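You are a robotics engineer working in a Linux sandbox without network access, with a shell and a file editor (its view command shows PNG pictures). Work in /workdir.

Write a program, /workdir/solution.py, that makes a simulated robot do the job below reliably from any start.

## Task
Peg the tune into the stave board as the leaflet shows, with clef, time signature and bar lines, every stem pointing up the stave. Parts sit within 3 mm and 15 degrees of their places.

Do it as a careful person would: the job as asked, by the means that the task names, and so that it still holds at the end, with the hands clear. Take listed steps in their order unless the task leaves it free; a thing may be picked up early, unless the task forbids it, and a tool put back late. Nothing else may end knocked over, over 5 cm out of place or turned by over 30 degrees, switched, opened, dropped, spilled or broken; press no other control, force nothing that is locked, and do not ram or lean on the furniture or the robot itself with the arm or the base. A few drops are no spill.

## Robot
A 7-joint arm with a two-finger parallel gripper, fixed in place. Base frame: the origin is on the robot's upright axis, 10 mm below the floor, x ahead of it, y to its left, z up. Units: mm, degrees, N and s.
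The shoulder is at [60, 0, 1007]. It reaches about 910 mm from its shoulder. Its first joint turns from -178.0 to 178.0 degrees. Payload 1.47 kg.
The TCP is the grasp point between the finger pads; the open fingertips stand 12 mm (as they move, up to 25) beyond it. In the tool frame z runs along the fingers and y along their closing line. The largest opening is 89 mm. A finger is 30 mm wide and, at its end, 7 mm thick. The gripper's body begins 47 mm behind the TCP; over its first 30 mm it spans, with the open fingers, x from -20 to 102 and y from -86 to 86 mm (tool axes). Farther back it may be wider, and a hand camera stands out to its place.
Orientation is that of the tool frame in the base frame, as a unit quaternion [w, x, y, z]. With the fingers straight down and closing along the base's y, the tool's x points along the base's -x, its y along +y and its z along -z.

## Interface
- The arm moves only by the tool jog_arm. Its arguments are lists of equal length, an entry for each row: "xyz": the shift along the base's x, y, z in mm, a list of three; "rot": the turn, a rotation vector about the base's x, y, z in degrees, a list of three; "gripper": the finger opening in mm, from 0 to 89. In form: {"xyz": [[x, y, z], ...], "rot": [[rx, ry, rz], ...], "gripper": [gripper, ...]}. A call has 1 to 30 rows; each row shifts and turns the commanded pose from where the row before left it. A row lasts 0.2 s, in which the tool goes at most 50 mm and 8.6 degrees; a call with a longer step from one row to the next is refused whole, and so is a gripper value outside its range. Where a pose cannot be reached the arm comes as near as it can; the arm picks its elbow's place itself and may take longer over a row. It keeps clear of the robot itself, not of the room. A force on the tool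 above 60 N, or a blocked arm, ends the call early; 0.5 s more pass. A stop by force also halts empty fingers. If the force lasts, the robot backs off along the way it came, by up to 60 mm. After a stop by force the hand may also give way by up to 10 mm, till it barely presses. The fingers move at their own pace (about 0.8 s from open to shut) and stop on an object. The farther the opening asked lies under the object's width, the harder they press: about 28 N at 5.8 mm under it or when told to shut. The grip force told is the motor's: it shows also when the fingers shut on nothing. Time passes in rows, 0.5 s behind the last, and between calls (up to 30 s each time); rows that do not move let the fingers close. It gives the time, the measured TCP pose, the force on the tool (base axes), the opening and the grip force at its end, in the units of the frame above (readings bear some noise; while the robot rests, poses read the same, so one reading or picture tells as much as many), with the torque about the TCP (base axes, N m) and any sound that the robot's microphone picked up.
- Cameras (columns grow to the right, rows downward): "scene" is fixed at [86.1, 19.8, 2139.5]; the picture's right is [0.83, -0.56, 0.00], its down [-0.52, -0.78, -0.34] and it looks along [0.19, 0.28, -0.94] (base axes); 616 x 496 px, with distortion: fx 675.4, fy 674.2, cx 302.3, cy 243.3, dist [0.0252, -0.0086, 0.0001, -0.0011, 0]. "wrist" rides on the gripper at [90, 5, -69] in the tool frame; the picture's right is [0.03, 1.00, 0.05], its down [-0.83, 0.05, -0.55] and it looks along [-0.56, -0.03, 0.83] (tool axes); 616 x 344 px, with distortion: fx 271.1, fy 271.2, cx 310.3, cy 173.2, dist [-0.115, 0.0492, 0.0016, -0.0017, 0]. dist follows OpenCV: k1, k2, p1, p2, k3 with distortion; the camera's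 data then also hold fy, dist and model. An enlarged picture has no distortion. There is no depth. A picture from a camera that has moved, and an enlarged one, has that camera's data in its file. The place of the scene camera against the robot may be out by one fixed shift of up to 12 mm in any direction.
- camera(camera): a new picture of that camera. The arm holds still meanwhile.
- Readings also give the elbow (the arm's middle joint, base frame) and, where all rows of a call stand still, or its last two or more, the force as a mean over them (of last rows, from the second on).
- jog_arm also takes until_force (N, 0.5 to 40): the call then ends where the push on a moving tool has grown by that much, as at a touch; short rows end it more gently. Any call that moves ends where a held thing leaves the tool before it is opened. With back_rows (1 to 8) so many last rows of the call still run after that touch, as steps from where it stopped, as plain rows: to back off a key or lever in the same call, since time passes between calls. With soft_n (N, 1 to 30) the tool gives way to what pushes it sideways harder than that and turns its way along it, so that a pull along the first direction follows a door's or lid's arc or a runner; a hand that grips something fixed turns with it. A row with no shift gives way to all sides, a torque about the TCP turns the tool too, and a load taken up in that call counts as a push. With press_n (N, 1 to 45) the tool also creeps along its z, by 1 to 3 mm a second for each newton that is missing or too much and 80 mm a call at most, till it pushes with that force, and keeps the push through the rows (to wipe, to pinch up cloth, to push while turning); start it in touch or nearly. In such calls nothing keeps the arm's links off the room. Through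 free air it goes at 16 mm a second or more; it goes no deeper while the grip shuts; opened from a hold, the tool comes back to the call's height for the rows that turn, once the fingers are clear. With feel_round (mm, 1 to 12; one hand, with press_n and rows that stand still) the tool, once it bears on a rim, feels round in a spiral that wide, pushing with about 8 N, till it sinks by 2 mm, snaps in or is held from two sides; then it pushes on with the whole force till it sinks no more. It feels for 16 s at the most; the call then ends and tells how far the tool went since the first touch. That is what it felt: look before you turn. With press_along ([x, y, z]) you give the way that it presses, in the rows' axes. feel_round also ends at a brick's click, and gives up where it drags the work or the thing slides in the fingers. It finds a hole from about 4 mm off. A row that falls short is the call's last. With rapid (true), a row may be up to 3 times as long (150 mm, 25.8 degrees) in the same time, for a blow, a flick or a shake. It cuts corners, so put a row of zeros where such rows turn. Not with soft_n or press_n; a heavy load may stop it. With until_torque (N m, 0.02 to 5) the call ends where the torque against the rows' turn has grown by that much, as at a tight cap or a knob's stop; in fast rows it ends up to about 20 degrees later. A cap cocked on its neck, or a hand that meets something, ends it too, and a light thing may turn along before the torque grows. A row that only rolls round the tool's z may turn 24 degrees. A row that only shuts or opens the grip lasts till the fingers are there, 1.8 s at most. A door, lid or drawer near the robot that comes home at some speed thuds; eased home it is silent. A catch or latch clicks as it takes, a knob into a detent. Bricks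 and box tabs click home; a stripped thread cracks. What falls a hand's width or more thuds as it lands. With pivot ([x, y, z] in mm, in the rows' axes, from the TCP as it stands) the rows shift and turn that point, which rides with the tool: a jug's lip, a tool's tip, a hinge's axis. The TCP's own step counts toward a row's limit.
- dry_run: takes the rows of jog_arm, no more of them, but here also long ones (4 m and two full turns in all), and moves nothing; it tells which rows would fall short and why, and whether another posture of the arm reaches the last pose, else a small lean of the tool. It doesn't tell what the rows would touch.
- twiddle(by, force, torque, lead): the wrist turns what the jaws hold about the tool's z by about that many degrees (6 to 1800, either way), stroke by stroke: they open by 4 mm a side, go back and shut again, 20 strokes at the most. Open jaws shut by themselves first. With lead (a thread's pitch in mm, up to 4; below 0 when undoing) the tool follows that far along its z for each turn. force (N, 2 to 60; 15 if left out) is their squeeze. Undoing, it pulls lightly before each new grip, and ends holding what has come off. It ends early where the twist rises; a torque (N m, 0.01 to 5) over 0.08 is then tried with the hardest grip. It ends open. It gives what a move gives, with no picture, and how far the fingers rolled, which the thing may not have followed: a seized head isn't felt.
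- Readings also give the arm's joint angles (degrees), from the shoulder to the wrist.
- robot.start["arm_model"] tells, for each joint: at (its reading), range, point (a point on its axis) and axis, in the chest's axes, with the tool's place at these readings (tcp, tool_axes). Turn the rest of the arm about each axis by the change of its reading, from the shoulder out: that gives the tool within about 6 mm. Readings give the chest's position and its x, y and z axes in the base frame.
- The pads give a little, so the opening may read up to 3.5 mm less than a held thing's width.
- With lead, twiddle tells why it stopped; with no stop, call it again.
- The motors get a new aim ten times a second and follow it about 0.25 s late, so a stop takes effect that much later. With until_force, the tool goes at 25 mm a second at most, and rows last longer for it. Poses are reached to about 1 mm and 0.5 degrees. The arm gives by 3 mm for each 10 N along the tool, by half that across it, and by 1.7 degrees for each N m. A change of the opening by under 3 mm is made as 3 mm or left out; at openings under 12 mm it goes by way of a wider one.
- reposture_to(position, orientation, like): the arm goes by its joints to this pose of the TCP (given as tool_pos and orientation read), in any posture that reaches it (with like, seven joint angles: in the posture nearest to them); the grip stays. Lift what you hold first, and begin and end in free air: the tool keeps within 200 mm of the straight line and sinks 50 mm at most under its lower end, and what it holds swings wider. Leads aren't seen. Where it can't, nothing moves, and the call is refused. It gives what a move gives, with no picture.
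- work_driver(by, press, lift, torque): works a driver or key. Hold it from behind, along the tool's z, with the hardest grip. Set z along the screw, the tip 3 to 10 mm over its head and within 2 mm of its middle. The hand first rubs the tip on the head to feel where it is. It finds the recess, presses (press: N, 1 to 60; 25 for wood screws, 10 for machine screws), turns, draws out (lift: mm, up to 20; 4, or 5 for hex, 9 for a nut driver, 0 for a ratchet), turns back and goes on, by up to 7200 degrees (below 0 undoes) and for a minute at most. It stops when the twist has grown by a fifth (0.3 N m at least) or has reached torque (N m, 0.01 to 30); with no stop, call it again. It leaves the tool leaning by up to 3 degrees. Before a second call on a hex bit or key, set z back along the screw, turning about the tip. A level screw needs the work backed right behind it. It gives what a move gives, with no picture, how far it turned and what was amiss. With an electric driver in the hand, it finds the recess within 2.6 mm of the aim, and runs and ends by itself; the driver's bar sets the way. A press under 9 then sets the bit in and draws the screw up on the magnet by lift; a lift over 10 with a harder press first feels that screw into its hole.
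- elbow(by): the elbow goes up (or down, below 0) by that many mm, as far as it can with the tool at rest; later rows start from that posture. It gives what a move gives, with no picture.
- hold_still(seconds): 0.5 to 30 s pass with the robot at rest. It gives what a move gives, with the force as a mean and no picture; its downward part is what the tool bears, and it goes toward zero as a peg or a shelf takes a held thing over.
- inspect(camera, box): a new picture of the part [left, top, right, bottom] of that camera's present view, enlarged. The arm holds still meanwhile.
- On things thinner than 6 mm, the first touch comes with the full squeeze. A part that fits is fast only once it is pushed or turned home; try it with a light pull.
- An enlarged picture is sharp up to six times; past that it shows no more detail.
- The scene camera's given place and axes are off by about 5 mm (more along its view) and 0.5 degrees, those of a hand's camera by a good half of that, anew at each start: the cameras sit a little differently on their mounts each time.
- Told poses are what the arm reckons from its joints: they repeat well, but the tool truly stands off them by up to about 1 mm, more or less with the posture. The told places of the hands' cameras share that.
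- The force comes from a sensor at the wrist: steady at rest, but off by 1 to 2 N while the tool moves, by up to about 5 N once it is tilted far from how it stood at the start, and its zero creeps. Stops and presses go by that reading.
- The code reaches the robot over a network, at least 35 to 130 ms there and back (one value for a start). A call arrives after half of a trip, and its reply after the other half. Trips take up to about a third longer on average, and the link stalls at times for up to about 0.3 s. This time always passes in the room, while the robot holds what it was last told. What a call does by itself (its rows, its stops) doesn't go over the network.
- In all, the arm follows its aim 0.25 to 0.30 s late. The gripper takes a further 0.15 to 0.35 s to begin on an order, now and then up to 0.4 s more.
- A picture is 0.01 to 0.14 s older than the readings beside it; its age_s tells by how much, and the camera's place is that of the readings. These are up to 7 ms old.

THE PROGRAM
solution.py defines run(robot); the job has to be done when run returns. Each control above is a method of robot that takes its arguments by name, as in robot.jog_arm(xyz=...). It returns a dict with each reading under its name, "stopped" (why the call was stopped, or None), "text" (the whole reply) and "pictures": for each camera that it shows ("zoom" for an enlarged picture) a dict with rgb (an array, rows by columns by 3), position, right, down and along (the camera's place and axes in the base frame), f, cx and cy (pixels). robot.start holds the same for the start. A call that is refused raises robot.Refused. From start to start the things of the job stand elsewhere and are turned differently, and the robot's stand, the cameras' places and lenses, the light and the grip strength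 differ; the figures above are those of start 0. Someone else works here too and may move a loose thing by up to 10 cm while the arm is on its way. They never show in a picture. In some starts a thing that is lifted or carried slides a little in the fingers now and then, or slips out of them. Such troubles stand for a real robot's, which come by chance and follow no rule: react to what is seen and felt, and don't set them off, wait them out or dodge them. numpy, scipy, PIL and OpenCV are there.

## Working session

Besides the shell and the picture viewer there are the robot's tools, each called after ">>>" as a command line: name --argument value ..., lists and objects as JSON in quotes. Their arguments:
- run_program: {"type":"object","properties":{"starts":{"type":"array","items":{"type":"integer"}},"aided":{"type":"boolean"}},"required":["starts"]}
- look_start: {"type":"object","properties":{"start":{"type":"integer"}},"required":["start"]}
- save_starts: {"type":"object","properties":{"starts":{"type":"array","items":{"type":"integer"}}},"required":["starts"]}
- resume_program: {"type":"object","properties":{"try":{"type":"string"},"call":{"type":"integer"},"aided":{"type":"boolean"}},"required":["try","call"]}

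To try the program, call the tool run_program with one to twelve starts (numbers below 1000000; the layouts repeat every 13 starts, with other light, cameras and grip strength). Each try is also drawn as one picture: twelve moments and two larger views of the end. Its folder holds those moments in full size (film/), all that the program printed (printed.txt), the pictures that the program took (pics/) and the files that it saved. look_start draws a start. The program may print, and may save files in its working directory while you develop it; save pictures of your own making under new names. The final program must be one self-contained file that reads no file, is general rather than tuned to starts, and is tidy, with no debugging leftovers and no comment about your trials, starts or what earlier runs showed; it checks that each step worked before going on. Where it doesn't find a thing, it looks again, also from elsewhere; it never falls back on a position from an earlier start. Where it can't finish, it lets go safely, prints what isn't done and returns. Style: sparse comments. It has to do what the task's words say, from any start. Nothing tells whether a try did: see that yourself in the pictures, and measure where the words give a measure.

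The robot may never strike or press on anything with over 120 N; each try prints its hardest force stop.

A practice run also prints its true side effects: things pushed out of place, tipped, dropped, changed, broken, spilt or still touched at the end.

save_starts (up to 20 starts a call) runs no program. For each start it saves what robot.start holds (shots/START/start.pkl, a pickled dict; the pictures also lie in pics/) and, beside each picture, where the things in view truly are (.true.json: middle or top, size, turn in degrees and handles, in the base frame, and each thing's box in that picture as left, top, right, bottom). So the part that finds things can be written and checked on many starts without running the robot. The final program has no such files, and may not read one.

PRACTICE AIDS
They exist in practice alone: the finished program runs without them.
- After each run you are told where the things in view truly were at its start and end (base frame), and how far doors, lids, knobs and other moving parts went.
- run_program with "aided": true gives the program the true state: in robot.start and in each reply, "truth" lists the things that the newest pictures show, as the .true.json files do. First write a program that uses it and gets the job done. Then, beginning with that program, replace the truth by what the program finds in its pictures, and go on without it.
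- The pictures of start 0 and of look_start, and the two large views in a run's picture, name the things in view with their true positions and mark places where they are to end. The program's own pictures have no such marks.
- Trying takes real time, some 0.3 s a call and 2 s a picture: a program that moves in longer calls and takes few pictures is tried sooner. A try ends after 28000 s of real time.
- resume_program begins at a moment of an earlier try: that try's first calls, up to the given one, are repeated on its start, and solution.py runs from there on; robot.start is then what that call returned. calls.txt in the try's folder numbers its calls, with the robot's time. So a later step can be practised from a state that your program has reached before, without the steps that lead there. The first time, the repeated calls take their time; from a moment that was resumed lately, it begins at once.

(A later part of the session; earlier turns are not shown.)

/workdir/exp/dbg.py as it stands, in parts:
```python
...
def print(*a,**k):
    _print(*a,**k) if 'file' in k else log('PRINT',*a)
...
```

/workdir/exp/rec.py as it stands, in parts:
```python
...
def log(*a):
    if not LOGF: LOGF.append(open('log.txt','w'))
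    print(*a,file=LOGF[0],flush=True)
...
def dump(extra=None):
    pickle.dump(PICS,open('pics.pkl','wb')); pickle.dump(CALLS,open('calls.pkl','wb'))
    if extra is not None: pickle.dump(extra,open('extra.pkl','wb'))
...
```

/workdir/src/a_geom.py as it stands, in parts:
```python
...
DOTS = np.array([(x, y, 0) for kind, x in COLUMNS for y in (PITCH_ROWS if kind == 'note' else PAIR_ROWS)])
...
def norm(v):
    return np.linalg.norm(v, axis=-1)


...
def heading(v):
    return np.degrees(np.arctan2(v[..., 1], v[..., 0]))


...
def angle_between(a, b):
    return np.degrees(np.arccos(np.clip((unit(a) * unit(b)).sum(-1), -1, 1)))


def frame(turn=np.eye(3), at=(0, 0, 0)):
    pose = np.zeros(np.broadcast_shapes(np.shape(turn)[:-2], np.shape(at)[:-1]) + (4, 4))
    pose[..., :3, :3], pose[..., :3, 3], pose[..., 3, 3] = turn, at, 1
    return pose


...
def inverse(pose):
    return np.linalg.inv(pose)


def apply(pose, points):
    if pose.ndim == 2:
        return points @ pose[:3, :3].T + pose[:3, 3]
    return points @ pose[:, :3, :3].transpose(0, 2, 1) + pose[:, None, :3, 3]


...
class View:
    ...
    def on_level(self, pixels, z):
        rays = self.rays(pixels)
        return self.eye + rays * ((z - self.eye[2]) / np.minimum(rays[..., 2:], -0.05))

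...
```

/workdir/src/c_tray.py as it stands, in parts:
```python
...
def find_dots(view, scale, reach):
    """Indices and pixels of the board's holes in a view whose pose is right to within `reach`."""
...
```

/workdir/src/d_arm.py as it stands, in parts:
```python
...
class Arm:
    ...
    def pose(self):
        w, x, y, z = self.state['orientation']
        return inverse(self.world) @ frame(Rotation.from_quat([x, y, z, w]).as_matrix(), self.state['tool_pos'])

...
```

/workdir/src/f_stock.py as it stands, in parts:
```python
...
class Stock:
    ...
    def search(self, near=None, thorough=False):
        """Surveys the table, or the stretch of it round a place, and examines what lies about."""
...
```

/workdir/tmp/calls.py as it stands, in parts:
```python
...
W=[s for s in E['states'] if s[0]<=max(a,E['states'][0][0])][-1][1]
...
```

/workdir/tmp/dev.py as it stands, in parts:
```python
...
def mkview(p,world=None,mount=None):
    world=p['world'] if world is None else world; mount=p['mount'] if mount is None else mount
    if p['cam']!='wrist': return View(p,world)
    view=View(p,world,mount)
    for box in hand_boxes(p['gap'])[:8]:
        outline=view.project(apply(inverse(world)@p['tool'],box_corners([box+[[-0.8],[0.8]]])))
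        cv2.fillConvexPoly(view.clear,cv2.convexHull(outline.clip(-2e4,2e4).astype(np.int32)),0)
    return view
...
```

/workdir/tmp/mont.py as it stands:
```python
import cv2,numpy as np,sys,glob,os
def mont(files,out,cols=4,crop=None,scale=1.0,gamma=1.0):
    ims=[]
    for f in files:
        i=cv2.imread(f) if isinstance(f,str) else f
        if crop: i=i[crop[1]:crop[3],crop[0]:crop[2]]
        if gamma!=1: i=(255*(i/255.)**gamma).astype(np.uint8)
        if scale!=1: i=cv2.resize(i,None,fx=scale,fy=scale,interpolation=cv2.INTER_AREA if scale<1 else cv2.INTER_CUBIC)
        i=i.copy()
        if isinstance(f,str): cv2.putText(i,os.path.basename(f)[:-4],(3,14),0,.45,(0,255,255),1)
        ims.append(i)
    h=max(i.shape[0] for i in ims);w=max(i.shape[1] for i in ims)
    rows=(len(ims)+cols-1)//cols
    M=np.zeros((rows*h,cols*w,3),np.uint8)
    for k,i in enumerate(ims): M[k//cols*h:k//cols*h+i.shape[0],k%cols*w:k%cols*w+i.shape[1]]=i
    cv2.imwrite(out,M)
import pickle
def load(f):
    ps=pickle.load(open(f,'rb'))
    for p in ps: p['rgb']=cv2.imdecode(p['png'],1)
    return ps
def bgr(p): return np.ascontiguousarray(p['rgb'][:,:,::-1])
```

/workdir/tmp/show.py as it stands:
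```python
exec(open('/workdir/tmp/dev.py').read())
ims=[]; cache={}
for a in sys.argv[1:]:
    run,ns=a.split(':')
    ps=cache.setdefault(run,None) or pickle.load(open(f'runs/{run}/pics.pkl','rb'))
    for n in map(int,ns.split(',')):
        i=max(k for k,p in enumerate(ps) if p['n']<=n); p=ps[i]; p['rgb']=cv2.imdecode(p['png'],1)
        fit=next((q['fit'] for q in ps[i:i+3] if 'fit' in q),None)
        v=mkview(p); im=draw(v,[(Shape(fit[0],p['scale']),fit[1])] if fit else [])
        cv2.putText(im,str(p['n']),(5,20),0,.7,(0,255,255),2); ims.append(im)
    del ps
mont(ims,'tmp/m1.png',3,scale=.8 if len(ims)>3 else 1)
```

```bash
cd /workdir && sed -n '/^searched/,$p' runs/014_start10/log.txt | grep -v ' exam.*None' | cut -c1-175 | head -130
```

```text
searched () {} missing {} t 334.0
CHOOSE #169 t334 open16 wh(99,-226,-10) t1 y5 u19 mv0 SEAT m10.2 w17.7 phi19 0>0 sh0.0 x204,-23 1s
  see  #172 0.88 [-0.1  0.3  0.8] [ 0  1 -1] gap 24.4  ok
  seeH #179 0.77 [ 0.3 -0.2 -0.2] [ 0 -1  0] gap 17.5  ok
   #182 jog_ 360.3 {'until_force': 5} [204.45 -23.11  35.79] F [-0.5  1.3  0. ] gap 17.5 20.7 [46, 37, -12, 96, 10, 47, -38]  stopped in row 6: touch
  press 4  6.3
  low h2.9 F [-0.2  0.2  0.8]
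  see  #186 0.86 [-0.6  0.2  0.9] [ 0  0 -1] gap 24.4  ok
CHOOSE #186 t365 open15 ba(323,-25,-2) t0 y3 u29 mv0 SEAT m9.7 w4.6 phi0 0>0 sh0.0 x177,4 0s
  see  #189 0.78 [-0.   0.3 -0.1] [0 2 0] gap 12.5  ok
  seeH #196 0.80 [-3.7 -0.6 -0.3] [ 3 14  1] gap 5.0  !!T:ba [ 1.3  2.5 -0.5] dt-10
  TROUBLE lower #196 the part has turned in the fingers
PRINT Another go at a bar line: the part has turned in the fingers.
 board #207 [-0.01  0.14] 0.01
 exam #213 [322 -28  -5] ba+0.08 -> ba(323,-25,-2) t0 y3 u42 ok 2s
CHOOSE #213 t411 open15 ba(323,-25,-2) t0 y3 u42 mv1 SEAT m9.0 w4.6 phi0 15>14 sh0.0 x177,4 0s
  see  #216 0.71 [ 0.2 -0.   0.2] [ 0  1 -1] gap 11.9  ok
  seeH #223 0.72 [ 0.3 -0.3  0.1] [ 2  0 -1] gap 5.0  ok
   #225 jog_ 433.4 {'until_force': 5} [177.66  -2.4   41.09] F [ 0.1 -0.2  1. ] gap 5.0 19.3 [52, 33, -13, 110, 15, 24, -19]  stopped in row 7: touch
  press 4  0.0
  press 9  0.1
   #228 jog_ 443.8 {'press_n': 8, 'press_along': [0, 0, -1], 'feel_round': 2.5} [176.45  -4.95  32.69] F [-0.3  0.4  1.8] gap 5.0 19.1 [50, 32, -10, 113, 17, 17, -22] ['the to
  press 8 {'feel_round': 2.5} 8.3
  low h0.3 F [-0.3  0.4  1.8]
  see  #231 0.83 [ 0.3 -1.1  0. ] [ 1 -1  0] gap 11.9  ok
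CHOOSE #231 t448 open14 qu(414,-66,-19) t90 y-20 u-180 mv0 LAY m9.8 w13.7 phi100 9>10 sh0.0 x-292,-180 2s
  see  #234 0.85 [ 0.2 -0.2 -0. ] [1 1 0] gap 20.8  ok
  seeH #241 0.86 [-0.4 -0.1 -0.2] [0 1 0] gap 13.9  ok
  low h0.3 F [-0.1  0.1  1.4]
  see  #246 0.83 [ 0.   0.  -0.1] [1 0 0] gap 20.8  ok
CHOOSE #246 t478 open14 qu(-293,-188,1) t91 y-90 u180 mv1 SEAT m5.6 w14.1 phi-90 -31>59 sh0.0 x151,-13 0s
  see  #249 0.88 [ 0.4 -0.   0.6] [-1  0  0] gap 21.1  ok
  seeH #259 0.69 [0.3 0.4 0.4] [2 4 0] gap 14.5  ok
   #261 jog_ 512.6 {'until_force': 5} [140.84 -12.88  37.99] F [-0.2  0.2  1.1] gap 14.5 20.4 [76, 52, -22, 86, -40, 67, 126]  stopped in row 6: touch
  press 4  0.0
  press 9  0.2
   #264 jog_ 520.4 {'press_n': 8, 'press_along': [0, 0, -1], 'feel_round': 2.5} [141.96 -14.29  29.29] F [-0.1  0.4  1.7] gap 14.5 21.2 [76, 52, -22, 87, -40, 64, 128] ['the t
  press 8 {'feel_round': 2.5} 8.5
  low h0.2 F [-0.1  0.4  1.7]
  see  #267 0.81 [-0.3 -0.9  0.3] [ 0 -1 -1] gap 21.1  ok
CHOOSE #267 t524 open13 qu(358,-167,-11) t91 y-121 u-179 mv0 LAY m9.4 w14.1 phi90 1>0 sh0.0 x315,-176 1s
  see  #270 0.85 [ 0.1 -0.5  0. ] [ 0 -1  0] gap 21.1  ok
  seeH #277 0.90 [ 0.  0. -0.] [0 1 0] gap 14.5  ok
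  low h0.9 F [-0.5  0.1  0.4]
  see  #282 0.84 [ 0.2  0.7 -0.3] [0 1 0] gap 21.1  ok
CHOOSE #282 t553 open13 qu(323,-176,0) t91 y0 u180 mv1 SEAT m5.8 w14.1 phi-90 -31>59 sh0.0 x122,-13 0s
  see  #285 0.88 [-0.1 -0.1  0.9] [-1 -1  0] gap 21.1  ok
  seeH #292 0.71 [0.3 0.3 0.4] [ 0  4 -1] gap 14.5  ok
   #296 jog_ 581.3 {'until_force': 5} [110.71 -13.27  39.99] F [0.  0.1 1. ] gap 14.5 20.5 [79, 52, -22, 85, -38, 67, 127]  stopped in row 6: touch
  press 4  0.0
  press 9  0.0
   #299 jog_ 592.2 {'press_n': 8, 'press_along': [0, 0, -1], 'feel_round': 2.5} [111.98 -15.75  32.89] F [-1.1  0.9  1. ] gap 14.5 21.5 [80, 51, -23, 88, -40, 64, 130] ['the t
  press 8 {'feel_round': 2.5} 7.1
  low h2.4 F [-1.1  0.9  1. ]
  see  #302 0.81 [-0.3 -0.6  0.2] [ 0 -2 -4] gap 21.1  ok
CHOOSE #302 t595 open12 qu(221,-259,-19) t91 y-59 u-180 mv0 LAY m9.3 w14.1 phi90 0>0 sh0.0 x315,-176 1s
  see  #305 0.83 [ 0.3  0.  -0. ] [1 0 0] gap 21.1  ok
  seeH #312 0.90 [-0.  -0.2  0.1] [0 1 0] gap 14.5  ok
  low h0.1 F [ 0.1 -0.   0.4]
  see  #317 0.85 [ 0.4  0.1 -0.2] [0 1 0] gap 21.1  ok
CHOOSE #317 t624 open12 qu(323,-177,1) t91 y0 u180 mv1 SEAT m5.9 w14.1 phi-90 -31>59 sh0.0 x92,-4 0s
  see  #320 0.87 [-0.1 -0.4  1.1] [ 0 -1 -1] gap 21.1  ok
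  seeH #328 0.69 [0.5 0.5 0.6] [ 0  3 -1] gap 14.5  ok
   #330 jog_ 652.0 {'until_force': 5} [78.94 -4.42 36.49] F [-0.2  0.8  1. ] gap 14.5 20.7 [81, 58, -20, 77, -41, 75, 129]  stopped in row 5: touch
  press 4  0.0
  press 9  0.1
   #333 jog_ 660.2 {'press_n': 8, 'press_along': [0, 0, -1], 'feel_round': 2.5} [79.91 -5.97 27.89] F [1.  0.9 1.4] gap 14.5 21.1 [81, 58, -20, 79, -41, 73, 131] ['the tool we
  press 8 {'feel_round': 2.5} 8.5
  low h-0.0 F [1.  0.9 1.4]
  see  #336 0.81 [-0.5 -0.6  0.1] [ 0 -1  0] gap 21.1  ok
CHOOSE #336 t664 open11 qu(43,-232,-18) t89 y-170 u-180 mv0 LAY m2.9 w24.1 phi-26 -4>-4 sh0.0 x-292,-180 1s
  see  #339 0.81 [ 0.4 -0.6  0. ] [ 0 -1  0] gap 31.4  ok
   #345 jog_ 684.5  [-281.47 -182.81   80.59] F [-0.1  0.3  0.3] gap 18.5 0.0 [78, 29, 15, 101, -13, 55, -39]  stopped in row 16: the held thing left the tool; the commanded p
  TROUBLE travel #345 the part has left the fingers
PRINT Another go at a quarter note: the part has left the fingers.
 board #353 [ 0.07 -0.12] -0.09
 exam #377 [-316 -214  -12] qu+0.19 -> qu(-315,-213,-11) t91 y127 u148 ok 3s
searched (array([-292.59, -187.37,   60.74]),) {} missing {} t 733.4
CHOOSE #377 t733 open11 qu(-16,-213,-11) t90 y177 u167 mv0 LAY m5.5 w14.7 phi80 -6>-11 sh0.0 x315,-176 1s
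  see  #380 0.86 [ 0.1  0.1 -0.2] [ 1 -1  0] gap 21.1  ok
   #386 jog_ 757.4  [ 334.   -171.78   87.89] F [0.1 0.1 0.5] gap 0.0 0.2 [32, 20, -10, 112, -7, 55, -113]  stopped in row 30: the held thing left the tool; the commanded pose
  TROUBLE travel #386 the part has left the fingers
   #387 jog_ 758.8  [ 334.   -171.78   87.89] F [0.1 0.2 0.4] gap 21.4 0.1 [32, 20, -10, 112, -7, 55, -113] ['heard: thud'] 
PRINT Another go at a quarter note: the part has left the fingers.
 board #394 [ 0.03 -0.07] -0.05
searched (array([ 322.17, -176.02,   65.94]),) {} missing {'quarter': 1} t 854.4
CHOOSE #436 t854 open11 qu(-326,-87,-2) t3 y-152 u75 mv0 SEAT m9.8 w13.6 phi-69 2>0 sh0.0 x62,-23 5s
  see  #439 0.85 [ 0.6 -0.4  0.3] [-1  1  0] gap 20.1  ok
  seeH #449 0.78 [-0.1 -0.4 -0.1] [ 2 -1 -1] gap 13.9  ok
  low h0.6 F [-0.2  0.6  0.4]
  see  #454 0.86 [ 0.2 -0.3  0.1] [ 0 -1  0] gap 20.8  ok
CHOOSE #454 t901 open10 ba(-268,-18,-0) t0 y-180 u-34 mv0 SEAT m10.3 w4.6 phi180 0>0 sh0.0 x36,4 0s
  see  #457 0.87 [-1.  -0.6  0.5] [0 3 0] gap 12.9  ok
  seeH #466 0.69 [ 0.7 -1.1  5.3] [ 1 13  1] gap 5.0  !!T:ba [-0.3 -1.8  4.7] dt-10
   #470 jog_ 926.0 {'until_force': 5} [36.19 11.79 41.99] F [-0.3  0.2  0. ] gap 5.0 19.3 [69, 56, -27, 64, 20, 78, -5]  stopped in row 5: touch
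  press 4  0.1
  press 9  0.2
   #473 jog_ 941.2 {'press_n': 8, 'press_along': [0, 0, -1], 'feel_round': 2.5} [34.06 14.18 37.09] F [ 0.4 -0.3  1.2] gap 5.0 19.4 [69, 56, -26, 66, 18, 76, -4] ['the tool we
  press 8 {'feel_round': 2.5} 4.6
  low h5.4 F [ 0.4 -0.3  1.2]
  see  #476 0.91 [-0.3  0.4 -0.2] [0 0 0] gap 11.9  ok
CHOOSE #476 t944 open9 ha(364,-231,-19) t91 y78 u-179 mv0 LAY m8.2 w13.7 phi-80 -10>-11 sh0.0 x315,-176 1s
  see  #479 0.81 [0.  0.  0.5] [1 1 0] gap 20.8  ok
  seeH #486 0.72 [ 0.3 -0.3 -0.6] [-2  1  1] gap 13.9  ok
   #488 jog_ 969.3 {'until_force': 3} [ 310.41 -180.77   23.29] F [-0.2 -0.1  0.7] gap 13.9 20.8 [60, 25, -42, 128, 49, 35, 22]  stopped in row 9: touch
  low h1.0 F [-0.2 -0.1  0.7]
  see  #491 0.85 [-0.4 -0.1  1. ] [0 0 0] gap 21.1  ok
CHOOSE #491 t973 open9 ha(322,-177,2) t90 y-0 u180 mv1 SEAT m6.4 w14.1 phi-90 -34>54 sh0.0 x10,-13 0s
  see  #494 0.84 [ 0.7  0.1 -0.3] [0 1 0] gap 21.1  ok
  seeH #502 0.80 [-0.  -0.1  0.2] [1 1 0] gap 14.5  ok
  low h0.4 F [-0.2  0.5  0.3]
  see  #508 0.85 [-0.6 -0.2  0.5] [-1 -1 -1] gap 21.1  ok
CHOOSE #508 t1001 open8 ha(-245,-84,-11) t180 y125 u-61 mv0 LAY m5.8 w13.6 phi-70 -5>63 sh0.0 x-11,-134 2s
  see  #512 0.82 [ 0.1 -0.6  0.5] [ 1 -1  1] gap 21.1  ok
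  seeH #520 0.77 [ 0.5 -0.4  0.4] [1 0 0] gap 13.9  ok
  low h0.8 F [ 0.1 -0.4  0.9]
  see  #526 0.31 [0. 0. 0.] [0 0 0] gap 20.8  !!T:ha [ 2.9 -0.9 -4.1] dt-22
  TROUBLE run #526 the part is not where it was put
PRINT Another go at a half note: the part is not where it was put.
 board #532 [-0.12  0.28] 0.01
 exam #538 [ -19 -135    3] ha+0.14 -> ha(-16,-135,1) t90 y-180 u-180 ok 3s
CHOOSE #538 t1056 open8 ha(-16,-135,1) t90 y-180 u-180 mv1 LAY m9.7 w13.7 phi-80 -10>-11 sh0.0 x315,-176 2s
  see  #541 0.87 [-0.4  0.2  0.7] [0 1 0] gap 20.5  ok
   #546 jog_ 1077.8  [  38.31 -139.12   86.99] F [-0.1 -0.1 -0.3] gap 7.3 0.1 [28, 17, 28, 120, -14, 54, -44]  stopped in row 7: the held thing left the tool; the commanded po
  TROUBLE travel #546 the part has left the fingers
PRINT Another go at a half note: the part has left the fingers.
 board #554 [0.17 0.02] 0.00
 exam #579 [-24 -88 -12] ha+0.07 -> ha(-21,-87,-12) t90 y20 u129 ok 3s
searched (array([  39.66, -141.53,   65.5 ]),) {} missing {'quarter': 1} t 1171.9
CHOOSE #597 t1172 open8 ba(-302,-18,0) t0 y-180 u-53 mv0 SEAT m10.1 w4.6 phi180 5>4 sh0.0 x-45,4 2s
```

```bash
cd /workdir && cat tmp/calls.py; cat > tmp/c2.py <<'EOF'
import pickle,sys,numpy as np
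np.set_printoptions(suppress=True,precision=1,linewidth=200)
run=sys.argv[1]; C=pickle.load(open(f'runs/{run}/calls.pkl','rb')); W=pickle.load(open(f'runs/{run}/extra.pkl','rb'))['world']
import re,json
for a in sys.argv[2:]:
  lo,hi=map(int,a.split('-'))
  for n,name,kw,text in C:
    if lo<=n<=hi:
        d=dict(l.split(': ',1) for l in text.split('\n') if ': ' in l)
        p=(np.array(json.loads(d['tool_pos']))-W[:3,3])@W[:3,:3]
        xyz=np.array(kw.get('xyz',[[0,0,0]]))@W[:3,:3]; r=np.array(kw.get('rot',[[0,0,0]]))@W[:3,:3]
        print(n,d['time_s'],'rows',len(xyz),'sum',xyz.sum(0),'max %.0f'%np.linalg.norm(xyz,axis=1).max(),'rot',r.sum(0),'->',p,'gap',d['finger_gap'],d['finger_force'],[l[:60] for l in text.split('\n') if l.startswith(('stopped','heard'))])
  print()
EOF
python3 tmp/c2.py 014_start10 340-347 381-388 542-548;  python3 tmp/c2.py 014_start6 604-611; sed -n '/CHOOSE #601/,/^searched/p' runs/014_start6/log.txt | cut -c1-170
```

```text
exec(open('/workdir/tmp/dev.py').read())
import re
run,a,b=sys.argv[1],int(sys.argv[2]),int(sys.argv[3])
C=pickle.load(open(f'runs/{run}/calls.pkl','rb')); E=pickle.load(open(f'runs/{run}/extra.pkl','rb'))
W=[s for s in E['states'] if s[0]<=max(a,E['states'][0][0])][-1][1]
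def val(t,k):
    m=re.search(r'^'+k+r'[^:\n]*: (.*)$',t,re.M); return eval(m.group(1)) if m else None
for n,name,kw,t in C:
    if a<=n<=b:
        ex=[l[:110] for l in t.split('\n') if not l.startswith(('time_s','tool_pos','orientation','contact_force','wrist_torque','finger_','joint','elbow','chest','mean force','stops so far'))]
        ex=[e.replace('the force on the tool changed by as much as was asked','touch').split('; the comm')[0] for e in ex]
        d=np.sum(kw.get('xyz',[[0,0,0]]),0)@W[:3,:3]
        print(n,name[:3],d.round(1),kw.get('until_force',''),'fr' if 'feel_round' in kw else '','->',apply(inverse(W),np.array(val(t,'tool_pos'))).round(1),'F',(np.array(val(t,'contact_force'))@W[:3,:3]).round(1),val(t,'finger_gap'),*ex)
340 674.3 rows 6 sum [  0.1  -2.7 -27. ] max 5 rot [ 0.1  0.3 -0.1] -> [  49.5 -242.7    4.2] gap 31.4 0.1 []
341 675.4 rows 2 sum [ 0.1 -0.4 -2.8] max 3 rot [-0.1 -0.1 -0.3] -> [  49.5 -242.4    2.4] gap 31.4 0.0 []
342 676.4 rows 2 sum [ 0.  -0.4 -0.4] max 1 rot [-0.1 -0.   0.2] -> [  49.5 -242.7    1.3] gap 31.4 0.1 []
343 678.9 rows 3 sum [0. 0. 0.] max 0 rot [0. 0. 0.] -> [  49.5 -242.8    1.3] gap 24.1 19.8 []
344 680.6 rows 5 sum [-0.1  0.2 15.9] max 3 rot [0. 0. 0.] -> [  49.6 -243.2   17.8] gap 24.1 20.3 []
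345 684.5 rows 16 sum [-331.7   60.7   63. ] max 28 rot [ 1.2 -1.9 80.1] -> [-281.9 -181.9   80.6] gap 18.5 0.0 ['stopped in row 16: the held thing left the tool; the command']
346 686.2 rows 3 sum [0. 0. 0.] max 0 rot [0. 0. 0.] -> [-281.8 -182.5   81. ] gap 31.7 0.1 []
347 687.9 rows 5 sum [-2.7  0.  29.9] max 7 rot [0. 0. 0.] -> [-284.3 -182.3  110.9] gap 31.7 0.0 []

381 744.7 rows 6 sum [ -2.2  -1.4 -27. ] max 5 rot [ 0.2 -0.1 -0.3] -> [ -27.7 -210.7   14.3] gap 21.1 0.0 []
382 745.7 rows 2 sum [-0.3 -0.  -2.9] max 3 rot [-0.3  0.1  0.3] -> [ -28.3 -209.8   11.7] gap 21.1 0.0 []
383 746.8 rows 2 sum [ 0.2 -0.4 -0.1] max 0 rot [ 0.  -0.1 -0.3] -> [ -28.3 -210.1   11.6] gap 21.1 0.0 []
384 749.0 rows 3 sum [0. 0. 0.] max 0 rot [0. 0. 0.] -> [ -28.3 -210.2   11.6] gap 14.9 20.8 []
385 750.6 rows 5 sum [-0.2  0.2 16.1] max 3 rot [0. 0. 0.] -> [ -28.3 -210.9   27.2] gap 14.9 21.4 []
386 757.4 rows 30 sum [362.1  37.6  59.4] max 19 rot [ -6.1  11.6 182.4] -> [ 333.4 -172.    87.9] gap 0.0 0.2 ['stopped in row 30: the held thing left the tool; the command']
387 758.8 rows 3 sum [0. 0. 0.] max 0 rot [0. 0. 0.] -> [ 333.4 -172.    87.9] gap 21.4 0.1 ['heard: thud']
388 760.5 rows 5 sum [-2.6  5.4 29.4] max 8 rot [0. 0. 0.] -> [ 330.7 -166.8  116.6] gap 21.4 0.0 []

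542 1071.5 rows 6 sum [  2.1  -4.3 -25.6] max 5 rot [ 0.1 -0.1  0. ] -> [ -18.8 -130.9   25.7] gap 20.5 0.0 []
543 1072.6 rows 2 sum [ 0.  -0.1 -2.9] max 3 rot [-0.3  0.1  0.1] -> [ -18.9 -130.6   22.7] gap 20.5 0.1 []
544 1074.4 rows 3 sum [0. 0. 0.] max 0 rot [0. 0. 0.] -> [ -19.  -130.6   22.7] gap 13.9 13.4 []
545 1076.1 rows 5 sum [ 0.1  0.  16. ] max 3 rot [0. 0. 0.] -> [ -19.  -130.4   38.4] gap 13.9 13.3 []
546 1077.8 rows 28 sum [342.5 -50.2  48.2] max 24 rot [  20.1   10.8 -179. ] -> [  37.7 -138.5   87. ] gap 7.3 0.1 ['stopped in row 7: the held thing left the tool; the commande']
547 1079.2 rows 3 sum [0. 0. 0.] max 0 rot [0. 0. 0.] -> [  37.9 -138.7   86.8] gap 20.5 0.1 []
548 1080.9 rows 5 sum [-1.9  3.5 29.7] max 7 rot [0. 0. 0.] -> [  35.6 -134.7  116.8] gap 20.5 0.0 []

605 1162.6 rows 6 sum [ -0.8   0.4 -27.3] max 5 rot [-0.1 -0.   0.1] -> [ 150.1 -100.7   10.9] gap 12.1 0.1 []
606 1163.8 rows 3 sum [ 0.1  0.  -3.1] max 2 rot [ 0.2 -0.1 -0.4] -> [ 150.1 -100.8    7.7] gap 12.1 0.1 []
607 1165.5 rows 3 sum [0. 0. 0.] max 0 rot [0. 0. 0.] -> [ 150.1 -100.8    7.7] gap 2.8 24.6 []
608 1167.1 rows 5 sum [-0.2 -0.  16. ] max 3 rot [0. 0. 0.] -> [ 150.5 -100.9   23.9] gap 2.8 25.1 []
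609 1169.8 rows 16 sum [-486.4  -59.8   56.1] max 41 rot [-1.4 -1.  82.6] -> [-121.  -134.5   79.9] gap 0.0 20.8 ['stopped in row 10: the held thing left the tool; the command']
610 1171.4 rows 3 sum [0. 0. 0.] max 0 rot [0. 0. 0.] -> [-120.6 -134.4   80.2] gap 12.1 0.1 []
611 1173.1 rows 5 sum [ 0.3  0.3 30. ] max 7 rot [0. 0. 0.] -> [-121.  -134.1  109.9] gap 12.1 0.1 []

CHOOSE #601 t1147 open1 qu(123,-97,-11) t89 y98 u-17 mv0 LAY m-1.4 w3.0 phi-36 -2>-1 sh0.0 x-334,-187 5s
  see  #604 0.82 [-0.1 -0.  -0.1] [ 1  0 -1] gap 12.1  ok
   #609 jog_ 1169.8  [-121.03 -134.61   79.9 ] F [ 0.7  0.1 -0.4] gap 0.0 20.8 [15, 0, 4, 144, 1, 36, 60]  stopped in row 10: the held thing left the tool; the commanded 
  TROUBLE travel #609 the part has left the fingers
PRINT Another go at a quarter note: the part has left the fingers.
 board #617 [ 0.03 -0.09] 0.08
 exam #623 [-142 -152    6] --1.00 --1.00 -> None 8s
 exam #641 [ -52 -122  -12] qu+0.18 -> qu(-52,-116,-12) t180 y-99 u-157 ok 3s
searched (array([-142.27, -151.94,   60.4 ]),) {} missing {} t 1217.5
```

View /workdir/runs/014_start10/film.png

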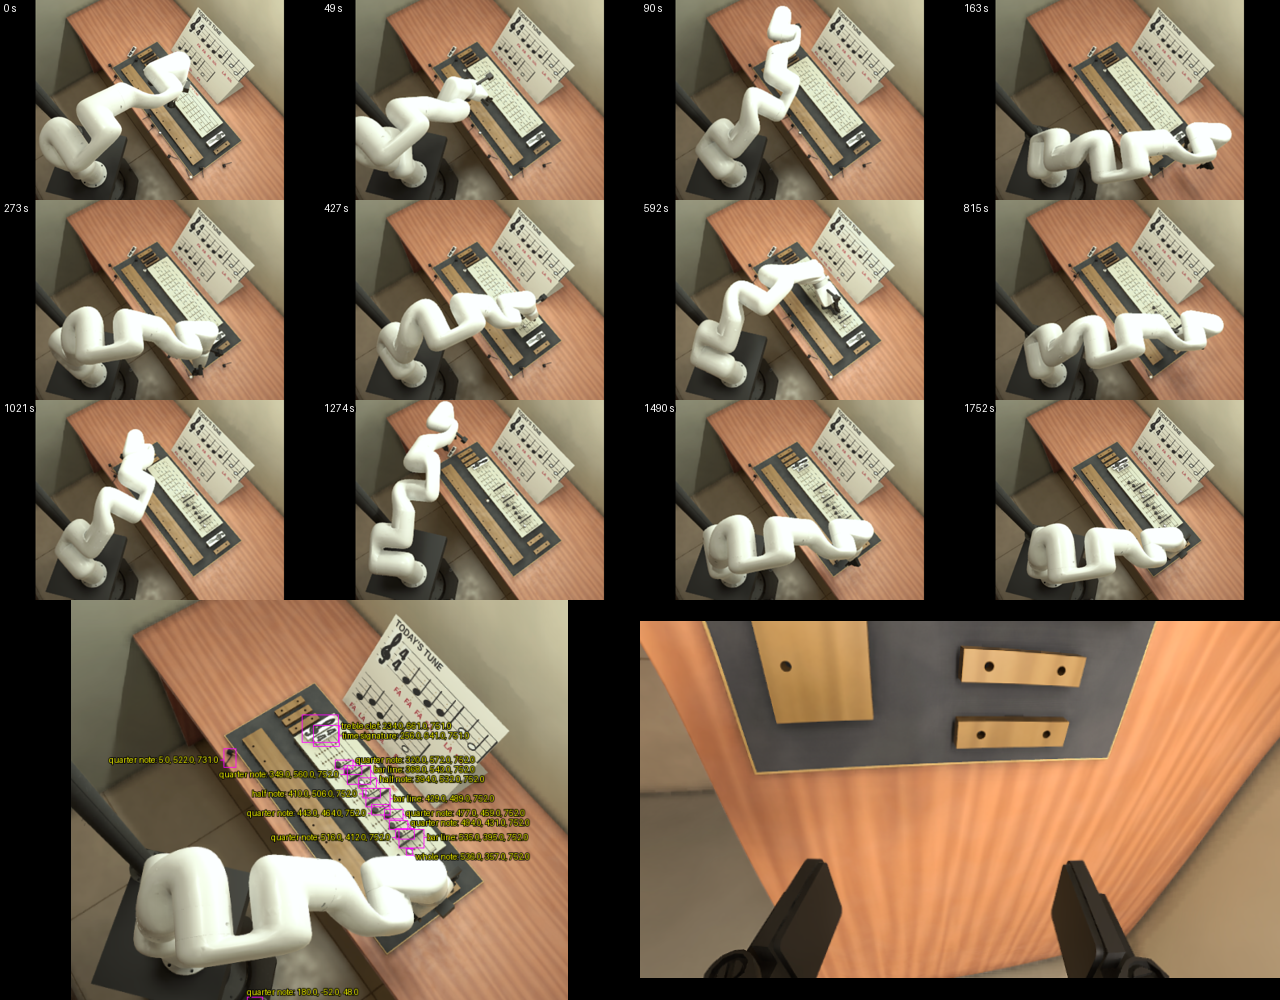

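```bash
cd /workdir && sed -n '/CHOOSE #597/,$p' runs/014_start10/log.txt | grep -vE '^   #|  press|^ +File|^    ' | cut -c1-150 | head -70; python3 tmp/show.py 014_start10:196,466,223,682,731,778
```

```text
CHOOSE #597 t1172 open8 ba(-302,-18,0) t0 y-180 u-53 mv0 SEAT m10.1 w4.6 phi180 5>4 sh0.0 x-45,4 2s
  see  #600 0.88 [-0.6 -0.6  0.4] [1 2 0] gap 12.5  ok
  seeH #607 0.69 [ 0.2 -0.5  0.1] [1 0 0] gap 5.0  ok
  low h0.5 F [-2.1  1.9  1.1]
  see  #613 0.86 [-0.1 -0.1  0.1] [0 0 0] gap 11.9  ok
CHOOSE #613 t1209 open7 cl(287,-19,-1) t1 y-180 u0 mv0 SEAT m9.3 w30.1 phi180 0>0 sh0.0 x-223,4 9s
  see  #616 0.90 [-0.2  0.7  0.6] [ 0 -1  0] gap 37.0  ok
  seeH #623 0.78 [-0.3  0.   0.5] [-1  0  0] gap 29.7  ok
  low h-0.3 F [ 0.1  0.1 -0.8]
  see  #628 0.83 [ 0.2 -0.4 -0.6] [0 0 0] gap 37.0  ok
 exam #635 [-223    4    6] cl+0.13 -> cl(-224,4,6) t1 y-0 u156 ok 2s
CHOOSE #635 t1257 open6 ti(-389,-75,-11) t1 y-152 u-170 mv0 SEAT m9.0 w74.4 phi90 0>0 sh0.0 x-193,4 9s
  see  #638 0.93 [ 0.  -0.2  0.2] [-1  0  0] gap 80.9  ok
  seeH #645 0.82 [0.2 0.  0.3] [0 0 0] gap 74.2  ok
  low h0.3 F [ 0.4 -0.2 -0.2]
  see  #653 0.67 [ 0.2 -1.6  0. ] [1 0 1] gap 81.5  ok
 board #659 [ 0.04 -0.64] 0.14
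 exam #665 [-194    3    7] ti+0.13 -> ti(-194,4,6) t1 y-0 u10 ok 2s
CHOOSE #665 t1321 open5 ha(-21,-87,-12) t90 y20 u129 mv0 LAY m2.5 w24.1 phi138 1>-14 sh0.0 x315,-174 10s
  see  #668 0.78 [0.1 0.5 0.3] [1 0 0] gap 30.4  ok
  seeH #677 0.80 [-0.1 -0.2 -0.5] [1 0 0] gap 24.1  ok
  low h1.2 F [ 0.3  0.1 -0.6]
  see  #682 0.39 [0. 0. 0.] [0 0 0] gap 31.4  !!T:ha [ 0.4  9.5 -9.9] dt0
  TROUBLE run #682 the part is not where it was put
PRINT Another go at a half note: the part is not where it was put.
 board #688 [ 0.15 -0.03] 0.03
 exam #694 [ 323 -175    0] ha+0.12 -> ha(322,-169,1) t91 y-0 u-179 ok 3s
CHOOSE #694 t1381 open5 ha(322,-169,1) t91 y-0 u-179 mv1 SEAT m5.2 w14.1 phi-90 -35>54 sh0.0 x-19,-4 0s
  see  #698 0.82 [ 0.6 -0.   0.6] [0 0 0] gap 21.1  ok
  seeH #706 0.78 [ 0.4 -0.4  0.4] [1 1 1] gap 14.5  ok
  low h0.5 F [-0.3  0.2 -0.3]
  see  #711 0.85 [-0.5 -0.4  0.5] [-1  0 -1] gap 21.1  ok
CHOOSE #711 t1416 open4 qu(-315,-213,-11) t91 y127 u148 mv0 LAY m1.1 w2.8 phi142 7>9 sh0.0 x315,-174 11s
  see  #715 0.79 [-0.6  1.   0. ] [0 0 0] gap 12.5  ok
  seeH #722 0.00 [0. 0. 0.] [0 0 0] gap 2.6  ok
  low h0.3 F [-0.1  0.6 -0.3]
  see  #728 0.69 [-0.8  0.1 -0. ] [-1  1 -2] gap 11.9  !!T:qu [-1.   9.2 -9.8] dt-1
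CHOOSE #728 t1460 open4 qu(322,-175,-0) t91 y-2 u146 mv1 SEAT m2.4 w16.7 phi-130 -26>64 sh0.0 x288,-176 9s
  see  #731 0.07 [0. 0. 0.] [0 0 0] gap 24.1  !!T:qu [-1.   9.2 -9.8] dt-1
  TROUBLE take #731 the part has moved
PRINT Another go at a quarter note: the part has moved.
 board #739 [-0.24 -0.06] -0.00
 exam #745 [ 322 -175    0] qu+0.18 -> qu(322,-169,1) t90 y0 u-180 ok 3s
CHOOSE #745 t1496 open4 qu(322,-169,1) t90 y0 u-180 mv2 SEAT m5.2 w13.7 phi-80 -31>59 sh0.0 x-71,-13 0s
  see  #748 0.89 [ 0.2 -0.1  0.8] [0 0 0] gap 20.8  ok
  seeH #756 0.75 [ 0.2  0.  -0. ] [0 0 0] gap 13.9  ok
  low h0.2 F [-0.3 -0.4  0.2]
  see  #761 0.81 [-0.2 -0.1  0.2] [ 0 -1  0] gap 21.1  ok
CHOOSE #761 t1530 open3 qu(-393,-223,-20) t91 y-103 u149 mv0 LAY m6.4 w16.1 phi-120 -1>4 sh0.0 x315,-174 6s
  see  #765 0.86 [-0.   0.2 -0.1] [-2  0  0] gap 24.1  ok
  seeH #773 0.83 [ 0.   0.1 -0.1] [0 0 1] gap 15.8  ok
  low h-0.0 F [-0.5 -0.8  0.6]
  see  #778 0.14 [0. 0. 0.] [0 0 0] gap 22.8  !!T:qu [-0.3  8.8 -9.9] dt0
  TROUBLE run #778 the part is not where it was put
PRINT Another go at a quarter note: the part is not where it was put.
 board #784 [ 0.19 -0.04] -0.03
 exam #790 [ 323 -175    0] qu+0.17 -> qu(322,-170,0) t91 y-0 u-180 ok 3s
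CHOOSE #790 t1592 open3 qu(322,-170,0) t91 y-0 u-180 mv1 SEAT m4.1 w13.7 phi-80 -27>65 sh0.0 x-100,-23 1s
  see  #793 0.90 [ 0.  -0.2  0.7] [ 0 -1  0] gap 20.8  ok
  seeH #801 0.72 [-0.2 -0.1 -0.3] [0 0 1] gap 13.9  ok
  low h1.0 F [-0.2  0.1 -0.6]
  see  #807 0.82 [-0.6 -0.2  0. ] [0 0 0] gap 21.1  ok
CHOOSE #807 t1626 open2 None None 1s
 board #813 [-0.07 -0.01] 0.03
 exam #862 [288 -62 -12] --1.00 -> None 3s
 exam #868 [288 -62 -12] --1.00 --1.00 -> None 7s
 exam #874 [288  22 -12] --1.00 --1.00 -> None 7s
 exam #880 [-230  132  -12] --1.00 --1.00 -> None 8s
Traceback (most recent call last):
RuntimeError: dev cap
```

View /workdir/tmp/m1.png

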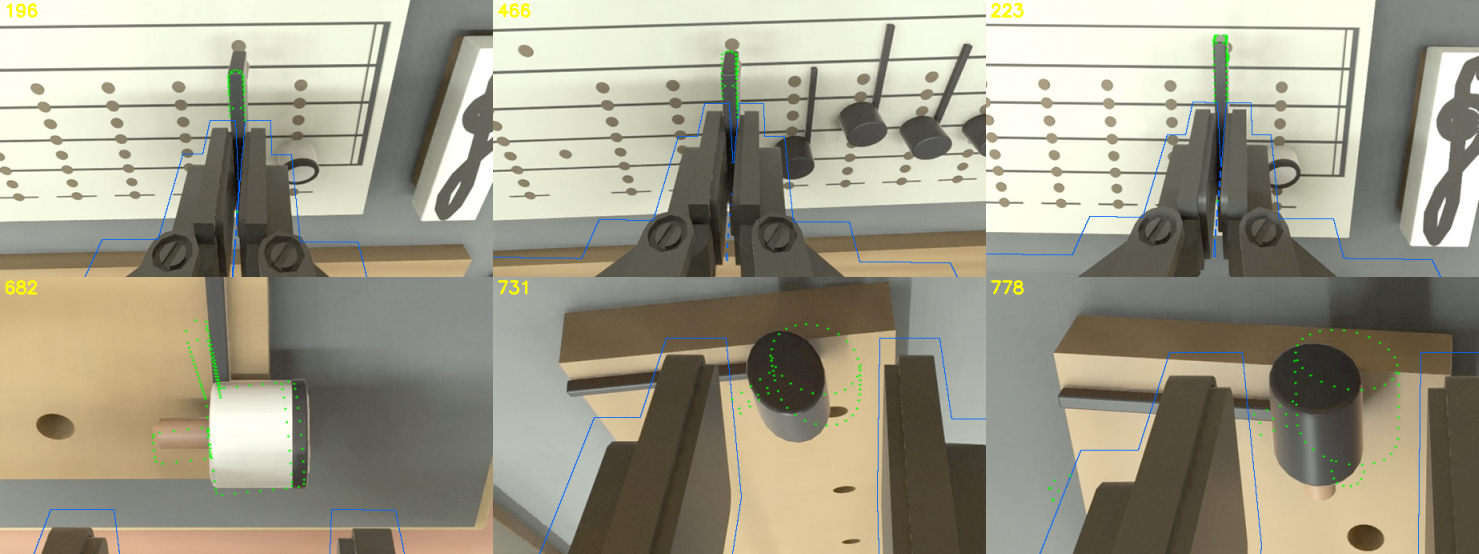

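```bash
cd /workdir && cat > tmp/stats.py <<'EOF'
import re,sys,glob,numpy as np
np.set_printoptions(suppress=True,precision=1,linewidth=200)
def vec(s): return np.array(s.split(),float)
for f in sorted(glob.glob(f'/workdir/runs/{sys.argv[1]}*/log.txt')):
    T=open(f).read().split('CHOOSE ')[1:]; out=[]; n=dict(direct=0,p4=0,p9=0,feel=0); after=[]; feel=[]
    for t in T:
        head=t.split('\n')[0]
        if 'None' in head: continue
        short=' '.join(head.split()[3:-1])
        for m in re.finditer(r'seeH #(\d+) (\S+) \[(.*?)\] \[(.*?)\] gap (\S+)(.*)',t):
            if np.abs(vec(m[3])).max()>1.3 or np.abs(vec(m[4])).max()>5 or float(m[2])<.6: out.append('   '+m[0][5:].replace('  ',' ')+' | '+head.split()[3][:2]+' '+' '.join(head.split()[8:13]))
        if 'SEAT' in head and ' low ' in t:
            k='feel' if 'feel_round' in t else 'p9' if 'press 9' in t else 'p4' if 'press 4' in t else 'direct'; n[k]+=1
            m=re.search(r'low .*?see  #\d+ (\S+) \[(.*?)\]',t,re.S)
            if m and float(m[1])>.66: after.append(vec(m[2]))
            if k=='feel':
                P=[vec(x) for x in re.findall(r'#\d+ jog_ \S+ \{.*?\} \[(.*?)\]',t)]; feel.append('%s%s'%(head.split()[3][0],(P[-1]-P[0])[:2]))
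    print(f.split('/')[-2],n,'seen after',np.mean(after,0),'sd',np.std(after,0),' '.join(feel)); print(*out,sep='\n')
EOF
python3 tmp/stats.py 014
```

```text
014_start0 {'direct': 14, 'p4': 2, 'p9': 1, 'feel': 3} seen after [-0.2 -0.2  0.1] sd [0.4 0.4 0.4] b[-1.8 -0.8] h[-0.1 -1.1] h[ 0.3 -0.2]
   #600 0.00 [0. 0. 0.] [0 0 0] gap 2.8 ok | qu LAY m3.7 w2.9 phi133 12>0
014_start1 {'direct': 7, 'p4': 5, 'p9': 2, 'feel': 2} seen after [-0.  -0.1  0.3] sd [0.3 0.2 0.3] h[ 0.3 -0.4] q[0.3 0.1]

014_start10 {'direct': 7, 'p4': 1, 'p9': 0, 'feel': 6} seen after [-0.2 -0.4  0.1] sd [0.3 0.5 0.3] b[-1.2 -2.6] q[ 1.1 -1.4] q[ 1.3 -2.5] q[ 1.  -1.5] b[-2.1  2.4] t[ 0.6 -2.3]
   #196 0.80 [-3.7 -0.6 -0.3] [ 3 14 1] gap 5.0 !!T:ba [ 1.3 2.5 -0.5] dt-10 | ba SEAT m9.7 w4.6 phi0 0>0
   #466 0.69 [ 0.7 -1.1 5.3] [ 1 13 1] gap 5.0 !!T:ba [-0.3 -1.8 4.7] dt-10 | ba SEAT m10.3 w4.6 phi180 0>0
   #722 0.00 [0. 0. 0.] [0 0 0] gap 2.6 ok | qu LAY m1.1 w2.8 phi142 7>9
014_start12 {'direct': 9, 'p4': 3, 'p9': 1, 'feel': 3} seen after [ 0.  -0.1  0.1] sd [0.3 0.3 0.3] h[ 1.5 -0.9] q[ 1.2 -2.4] q[ 1.3 -1.1]

014_start3 {'direct': 5, 'p4': 0, 'p9': 2, 'feel': 9} seen after [-0.2 -0.6  0.2] sd [0.5 0.4 0.2] q[ 1.  -1.6] q[ 0.5 -1.8] b[ 0.9 -0.4] b[ 1.  -0.7] q[-0.3 -1.2] q[ 0.7 -1.8] q[ 2.6 -2.4] q[ 1.5 -1.6] t[ 0.8 -1.3]

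014_start6 {'direct': 9, 'p4': 4, 'p9': 3, 'feel': 1} seen after [0.  0.1 0.2] sd [0.2 0.4 0.4] b[ 0.3 -1.6]
   #555 0.75 [0.2 0.1 3. ] [-1 1 0] gap 31.6 ok | cl SEAT m9.5 w32.0 phi180 0>0
   #653 0.00 [0. 0. 0.] [0 0 0] gap 2.8 ok | qu LAY m2.2 w3.0 phi180 -20>54
014_start9 {'direct': 10, 'p4': 4, 'p9': 1, 'feel': 3} seen after [-0.   0.1  0.1] sd [0.2 0.4 0.3] q[ 2.3 -1. ] q[ 1.3 -1.6] b[-0.2 -1.8]
```

```bash
cd /workdir && cat > tmp/ins.py <<'EOF'
exec(open('/workdir/tmp/dev.py').read())
import re
np.set_printoptions(precision=1,sign=' ',floatmode='fixed')
def val(t,k):
    m=re.search(r'^'+k+r'[^:\n]*: (.*)$',t,re.M); return eval(m.group(1)) if m else None
def tool(t,W):
    w,x,y,z=val(t,'orientation'); return inverse(W)@frame(Rotation.from_quat([x,y,z,w]).as_matrix(),val(t,'tool_pos'))
R=[]
for d in sorted(glob.glob(f'runs/{sys.argv[1]}*')):
    C={c[0]:c for c in pickle.load(open(d+'/calls.pkl','rb'))}; ps=pickle.load(open(d+'/pics.pkl','rb'))
    for p in ps:
        if p['tag']!='lower' or 'fit' not in p: continue
        W=p['world']; sc=p['scale']; pose=p['fit'][1]
        if pose[2,2]<.9 or pose[1,3]<-70: continue
        p['rgb']=cv2.imdecode(p['png'],1); v=mkview(p); del p['rgb']
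        dots,px=find_dots(v,sc,5); drift=np.median(v.on_level(px,0)-DOTS[dots]*sc,0) if len(dots)>=7 else np.full(3,np.nan)
        T=inverse(W)@p['tool']; held=inverse(T)@pose; held0=inverse(T)@p['guess']
        slots=np.array([s[1] for s in pickle.load(open(d+'/extra.pkl','rb'))['slots']]); tg=slots[norm(slots-pose[:3,3]).argmin()]
        n=p['n']+1; seq=[]
        while n in C and val(C[n][3],'finger_force')>5: seq.append(C[n]); n+=1
        k=[i for i,c in enumerate(seq) if c[2].get('until_force')==5]
        if not k: continue
        k=k[0]; tip=lambda c,h=held:apply(tool(c[3],W)@h,-10*sc*Z)-tg
        how='feel' if any('feel_round' in c[2] for c in seq) else 'p%d'%max([c[2].get('press_n',0) for c in seq])
        r=dict(run=d[-7:],n=p['n'],kind=p['fit'][0],tilt=angle_between(T[:3,2],-Z),az=heading(T[:3,2]),drift=drift[:2],above=tip(seq[k-1])[:2],touch=tip(seq[k]),end=tip(seq[-1]),end0=tip(seq[-1],held0),how=how,nd=len(dots),F=(np.array(val(seq[-1][3],'contact_force'))@W[:3,:3])[:2]); R.append(r)
pickle.dump(R,open('tmp/ins.pkl','wb'))
for r in R:
    if r['run'][-2:] in sys.argv[2:]: print(r['run'][-2:],r['n'],r['kind'][0],'%2.0f'%r['tilt'],'dr',r['drift'],'ab',r['above'],'to',r['touch'],'end',r['end'][:2],'end0',r['end0'][:2],r['how'])
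for name,sel in (('slant',lambda r:r['tilt']>30),('upright',lambda r:r['tilt']<=30)):
    S=[r for r in R if sel(r) and np.isfinite(r['drift']).all()]
    print(name,len(S),*['%s %s sd%s'%(k,np.mean([r[k][:2] for r in S],0),np.std([r[k][:2] for r in S],0)) for k in ('drift','above','touch','end','end0')],sep='\n  ')
    print('  end-drift',np.mean([r['end'][:2]-r['drift'] for r in S],0),np.std([r['end'][:2]-r['drift'] for r in S],0),' end0-drift',np.mean([r['end0'][:2]-r['drift'] for r in S],0),np.std([r['end0'][:2]-r['drift'] for r in S],0))
EOF
python3 tmp/ins.py 014 10 t3
```

```text
10 179 w  0 dr [-0.1 -0.2] ab [ 0.1 -0.4] to [-0.1  0.1 -0.1] end [-0.0 -0.1] end0 [ 0.2 -0.1] p4
10 223 b 15 dr [-0.1  0.0] ab [ 0.0  0.1] to [ 0.7 -0.1 -0.6] end [-0.9 -0.1] end0 [ 0.0 -0.4] feel
10 259 q 60 dr [ nan  nan] ab [ 0.1  0.2] to [-0.1 -0.1 -0.4] end [ 1.2 -0.2] end0 [-0.5 -0.1] feel
10 292 q 60 dr [ nan  nan] ab [-0.1 -0.1] to [ 0.4  0.5  0.2] end [ 1.7 -0.7] end0 [-0.0 -0.3] feel
10 328 q 60 dr [ nan  nan] ab [ 0.3  0.1] to [ 0.2  0.1 -0.7] end [ 1.1 -0.7] end0 [-0.5 -0.2] feel
10 449 q  0 dr [-0.3  0.0] ab [ 0.3 -0.2] to [-0.1  0.0 -8.7] end [-0.1  0.0] end0 [ 0.6 -0.7] p0
10 466 b  3 dr [ 0.0 -0.2] ab [-0.7 -0.1] to [-0.1  0.2  1.0] end [-1.8  3.4] end0 [-0.9  0.1] feel
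10 502 h 55 dr [ nan  nan] ab [-0.4  0.2] to [ 0.2  0.6 -8.8] end [ 0.1  0.7] end0 [-0.5  0.4] p0
10 607 b  4 dr [ 0.1 -0.1] ab [-0.7  0.1] to [-0.9  0.1 -8.8] end [-0.9  0.1] end0 [-0.0 -0.1] p0
10 623 c  1 dr [ 0.3 -0.4] ab [-0.2 -0.2] to [ 0.3 -0.4 -9.6] end [ 0.3 -0.4] end0 [ 0.5 -0.7] p0
10 645 t  1 dr [ nan  nan] ab [-0.2 -0.0] to [-0.4  0.0 -1.3] end [ 0.1 -1.4] end0 [ 0.4 -1.4] feel
10 706 h 55 dr [ nan  nan] ab [ 0.3  0.1] to [ 0.4  0.4 -8.8] end [ 0.4  0.4] end0 [-0.4 -0.3] p0
10 756 q 60 dr [ nan  nan] ab [ 0.1  0.1] to [-0.1 -0.0 -9.1] end [-0.1 -0.0] end0 [-0.1 -0.1] p0
10 801 q 65 dr [ nan  nan] ab [ 0.2 -0.5] to [-0.5  0.3 -8.7] end [-0.5  0.1] end0 [-0.1 -0.1] p0
t3 242 w 55 dr [ 0.2 -0.6] ab [ 0.8 -1.1] to [ 0.9 -0.2 -7.4] end [ 0.9 -0.2] end0 [ 0.5 -0.9] p0
t3 265 b  2 dr [-0.3 -0.6] ab [-0.0  0.4] to [ 0.5 -0.3 -8.5] end [ 0.5 -0.4] end0 [ 0.3 -0.3] p0
t3 299 q 55 dr [ nan  nan] ab [-0.4 -0.3] to [-0.4 -0.2 -9.8] end [-0.4 -0.2] end0 [-0.5 -0.2] p0
t3 331 q 55 dr [ nan  nan] ab [-0.2 -0.2] to [-0.4  0.1 -1.0] end [-0.2  0.0] end0 [-0.7  0.1] p9
t3 365 q 60 dr [ nan  nan] ab [-0.3  0.2] to [-0.2  0.0 -0.7] end [ 0.6 -1.0] end0 [-1.3 -0.8] feel
t3 400 q 55 dr [ nan  nan] ab [-0.1  0.3] to [-0.1  0.3 -0.4] end [ 0.4 -0.2] end0 [-0.2  0.1] feel
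t3 418 b  2 dr [-0.3 -0.3] ab [ 0.1 -0.6] to [ 0.4 -0.0 -0.3] end [ 1.1  0.3] end0 [ 0.7  0.4] feel
t3 457 h 60 dr [ nan  nan] ab [ 0.2  0.1] to [ 0.7 -0.3 -8.8] end [ 0.7 -0.3] end0 [-0.6 -0.4] p0
t3 472 b  2 dr [-0.2 -0.1] ab [-0.5 -0.5] to [-0.7  0.3  0.5] end [ 0.8 -0.1] end0 [ 0.5 -0.1] feel
t3 507 q 60 dr [ nan  nan] ab [ 0.1  0.3] to [ 0.0  0.3 -0.5] end [-0.3 -0.1] end0 [-1.7 -0.0] feel
t3 544 q 55 dr [ nan  nan] ab [-0.1  0.1] to [-0.4  0.3 -0.8] end [-0.0 -0.6] end0 [-0.5 -0.6] feel
t3 600 q 60 dr [ nan  nan] ab [-0.3 -0.1] to [-0.1  0.4 -0.4] end [ 2.2 -1.5] end0 [ 0.3 -1.3] feel
t3 650 q 55 dr [ nan  nan] ab [ 0.1 -0.0] to [ 0.3 -0.1 -0.5] end [ 1.4 -1.0] end0 [ 1.1 -0.7] feel
t3 682 c  6 dr [ 0.1 -0.7] ab [-0.5 -0.3] to [ 0.1 -0.7 -9.0] end [ 0.1 -0.7] end0 [ 0.4 -0.8] p0
t3 727 t 51 dr [ nan  nan] ab [-0.2 -0.4] to [-0.1 -0.2  1.5] end [ 0.6 -1.3] end0 [ 0.7 -1.1] feel
t3 786 h 55 dr [ nan  nan] ab [-0.0 -0.1] to [-0.0 -0.2  0.9] end [-0.1 -0.2] end0 [ 0.2 -0.5] p9
slant
  5
  drift [-0.2 -0.3] sd[ 0.2  0.4]
  above [ 0.2 -0.3] sd[ 0.5  0.6]
  touch [ 0.3  0.1] sd[ 0.5  0.2]
  end [ 0.3  0.1] sd[ 0.5  0.5]
  end0 [-0.4 -0.2] sd[ 0.6  0.7]
  end-drift [ 0.4  0.4] [ 0.3  0.4]  end0-drift [-0.2  0.1] [ 0.5  0.5]
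upright
  55
  drift [-0.0 -0.1] sd[ 0.2  0.3]
  above [-0.0  0.0] sd[ 0.4  0.3]
  touch [-0.1  0.1] sd[ 0.4  0.4]
  end [-0.2  0.1] sd[ 0.5  0.6]
  end0 [ 0.1  0.0] sd[ 0.5  0.4]
  end-drift [-0.1  0.2] [ 0.5  0.6]  end0-drift [ 0.1  0.1] [ 0.5  0.4]
```

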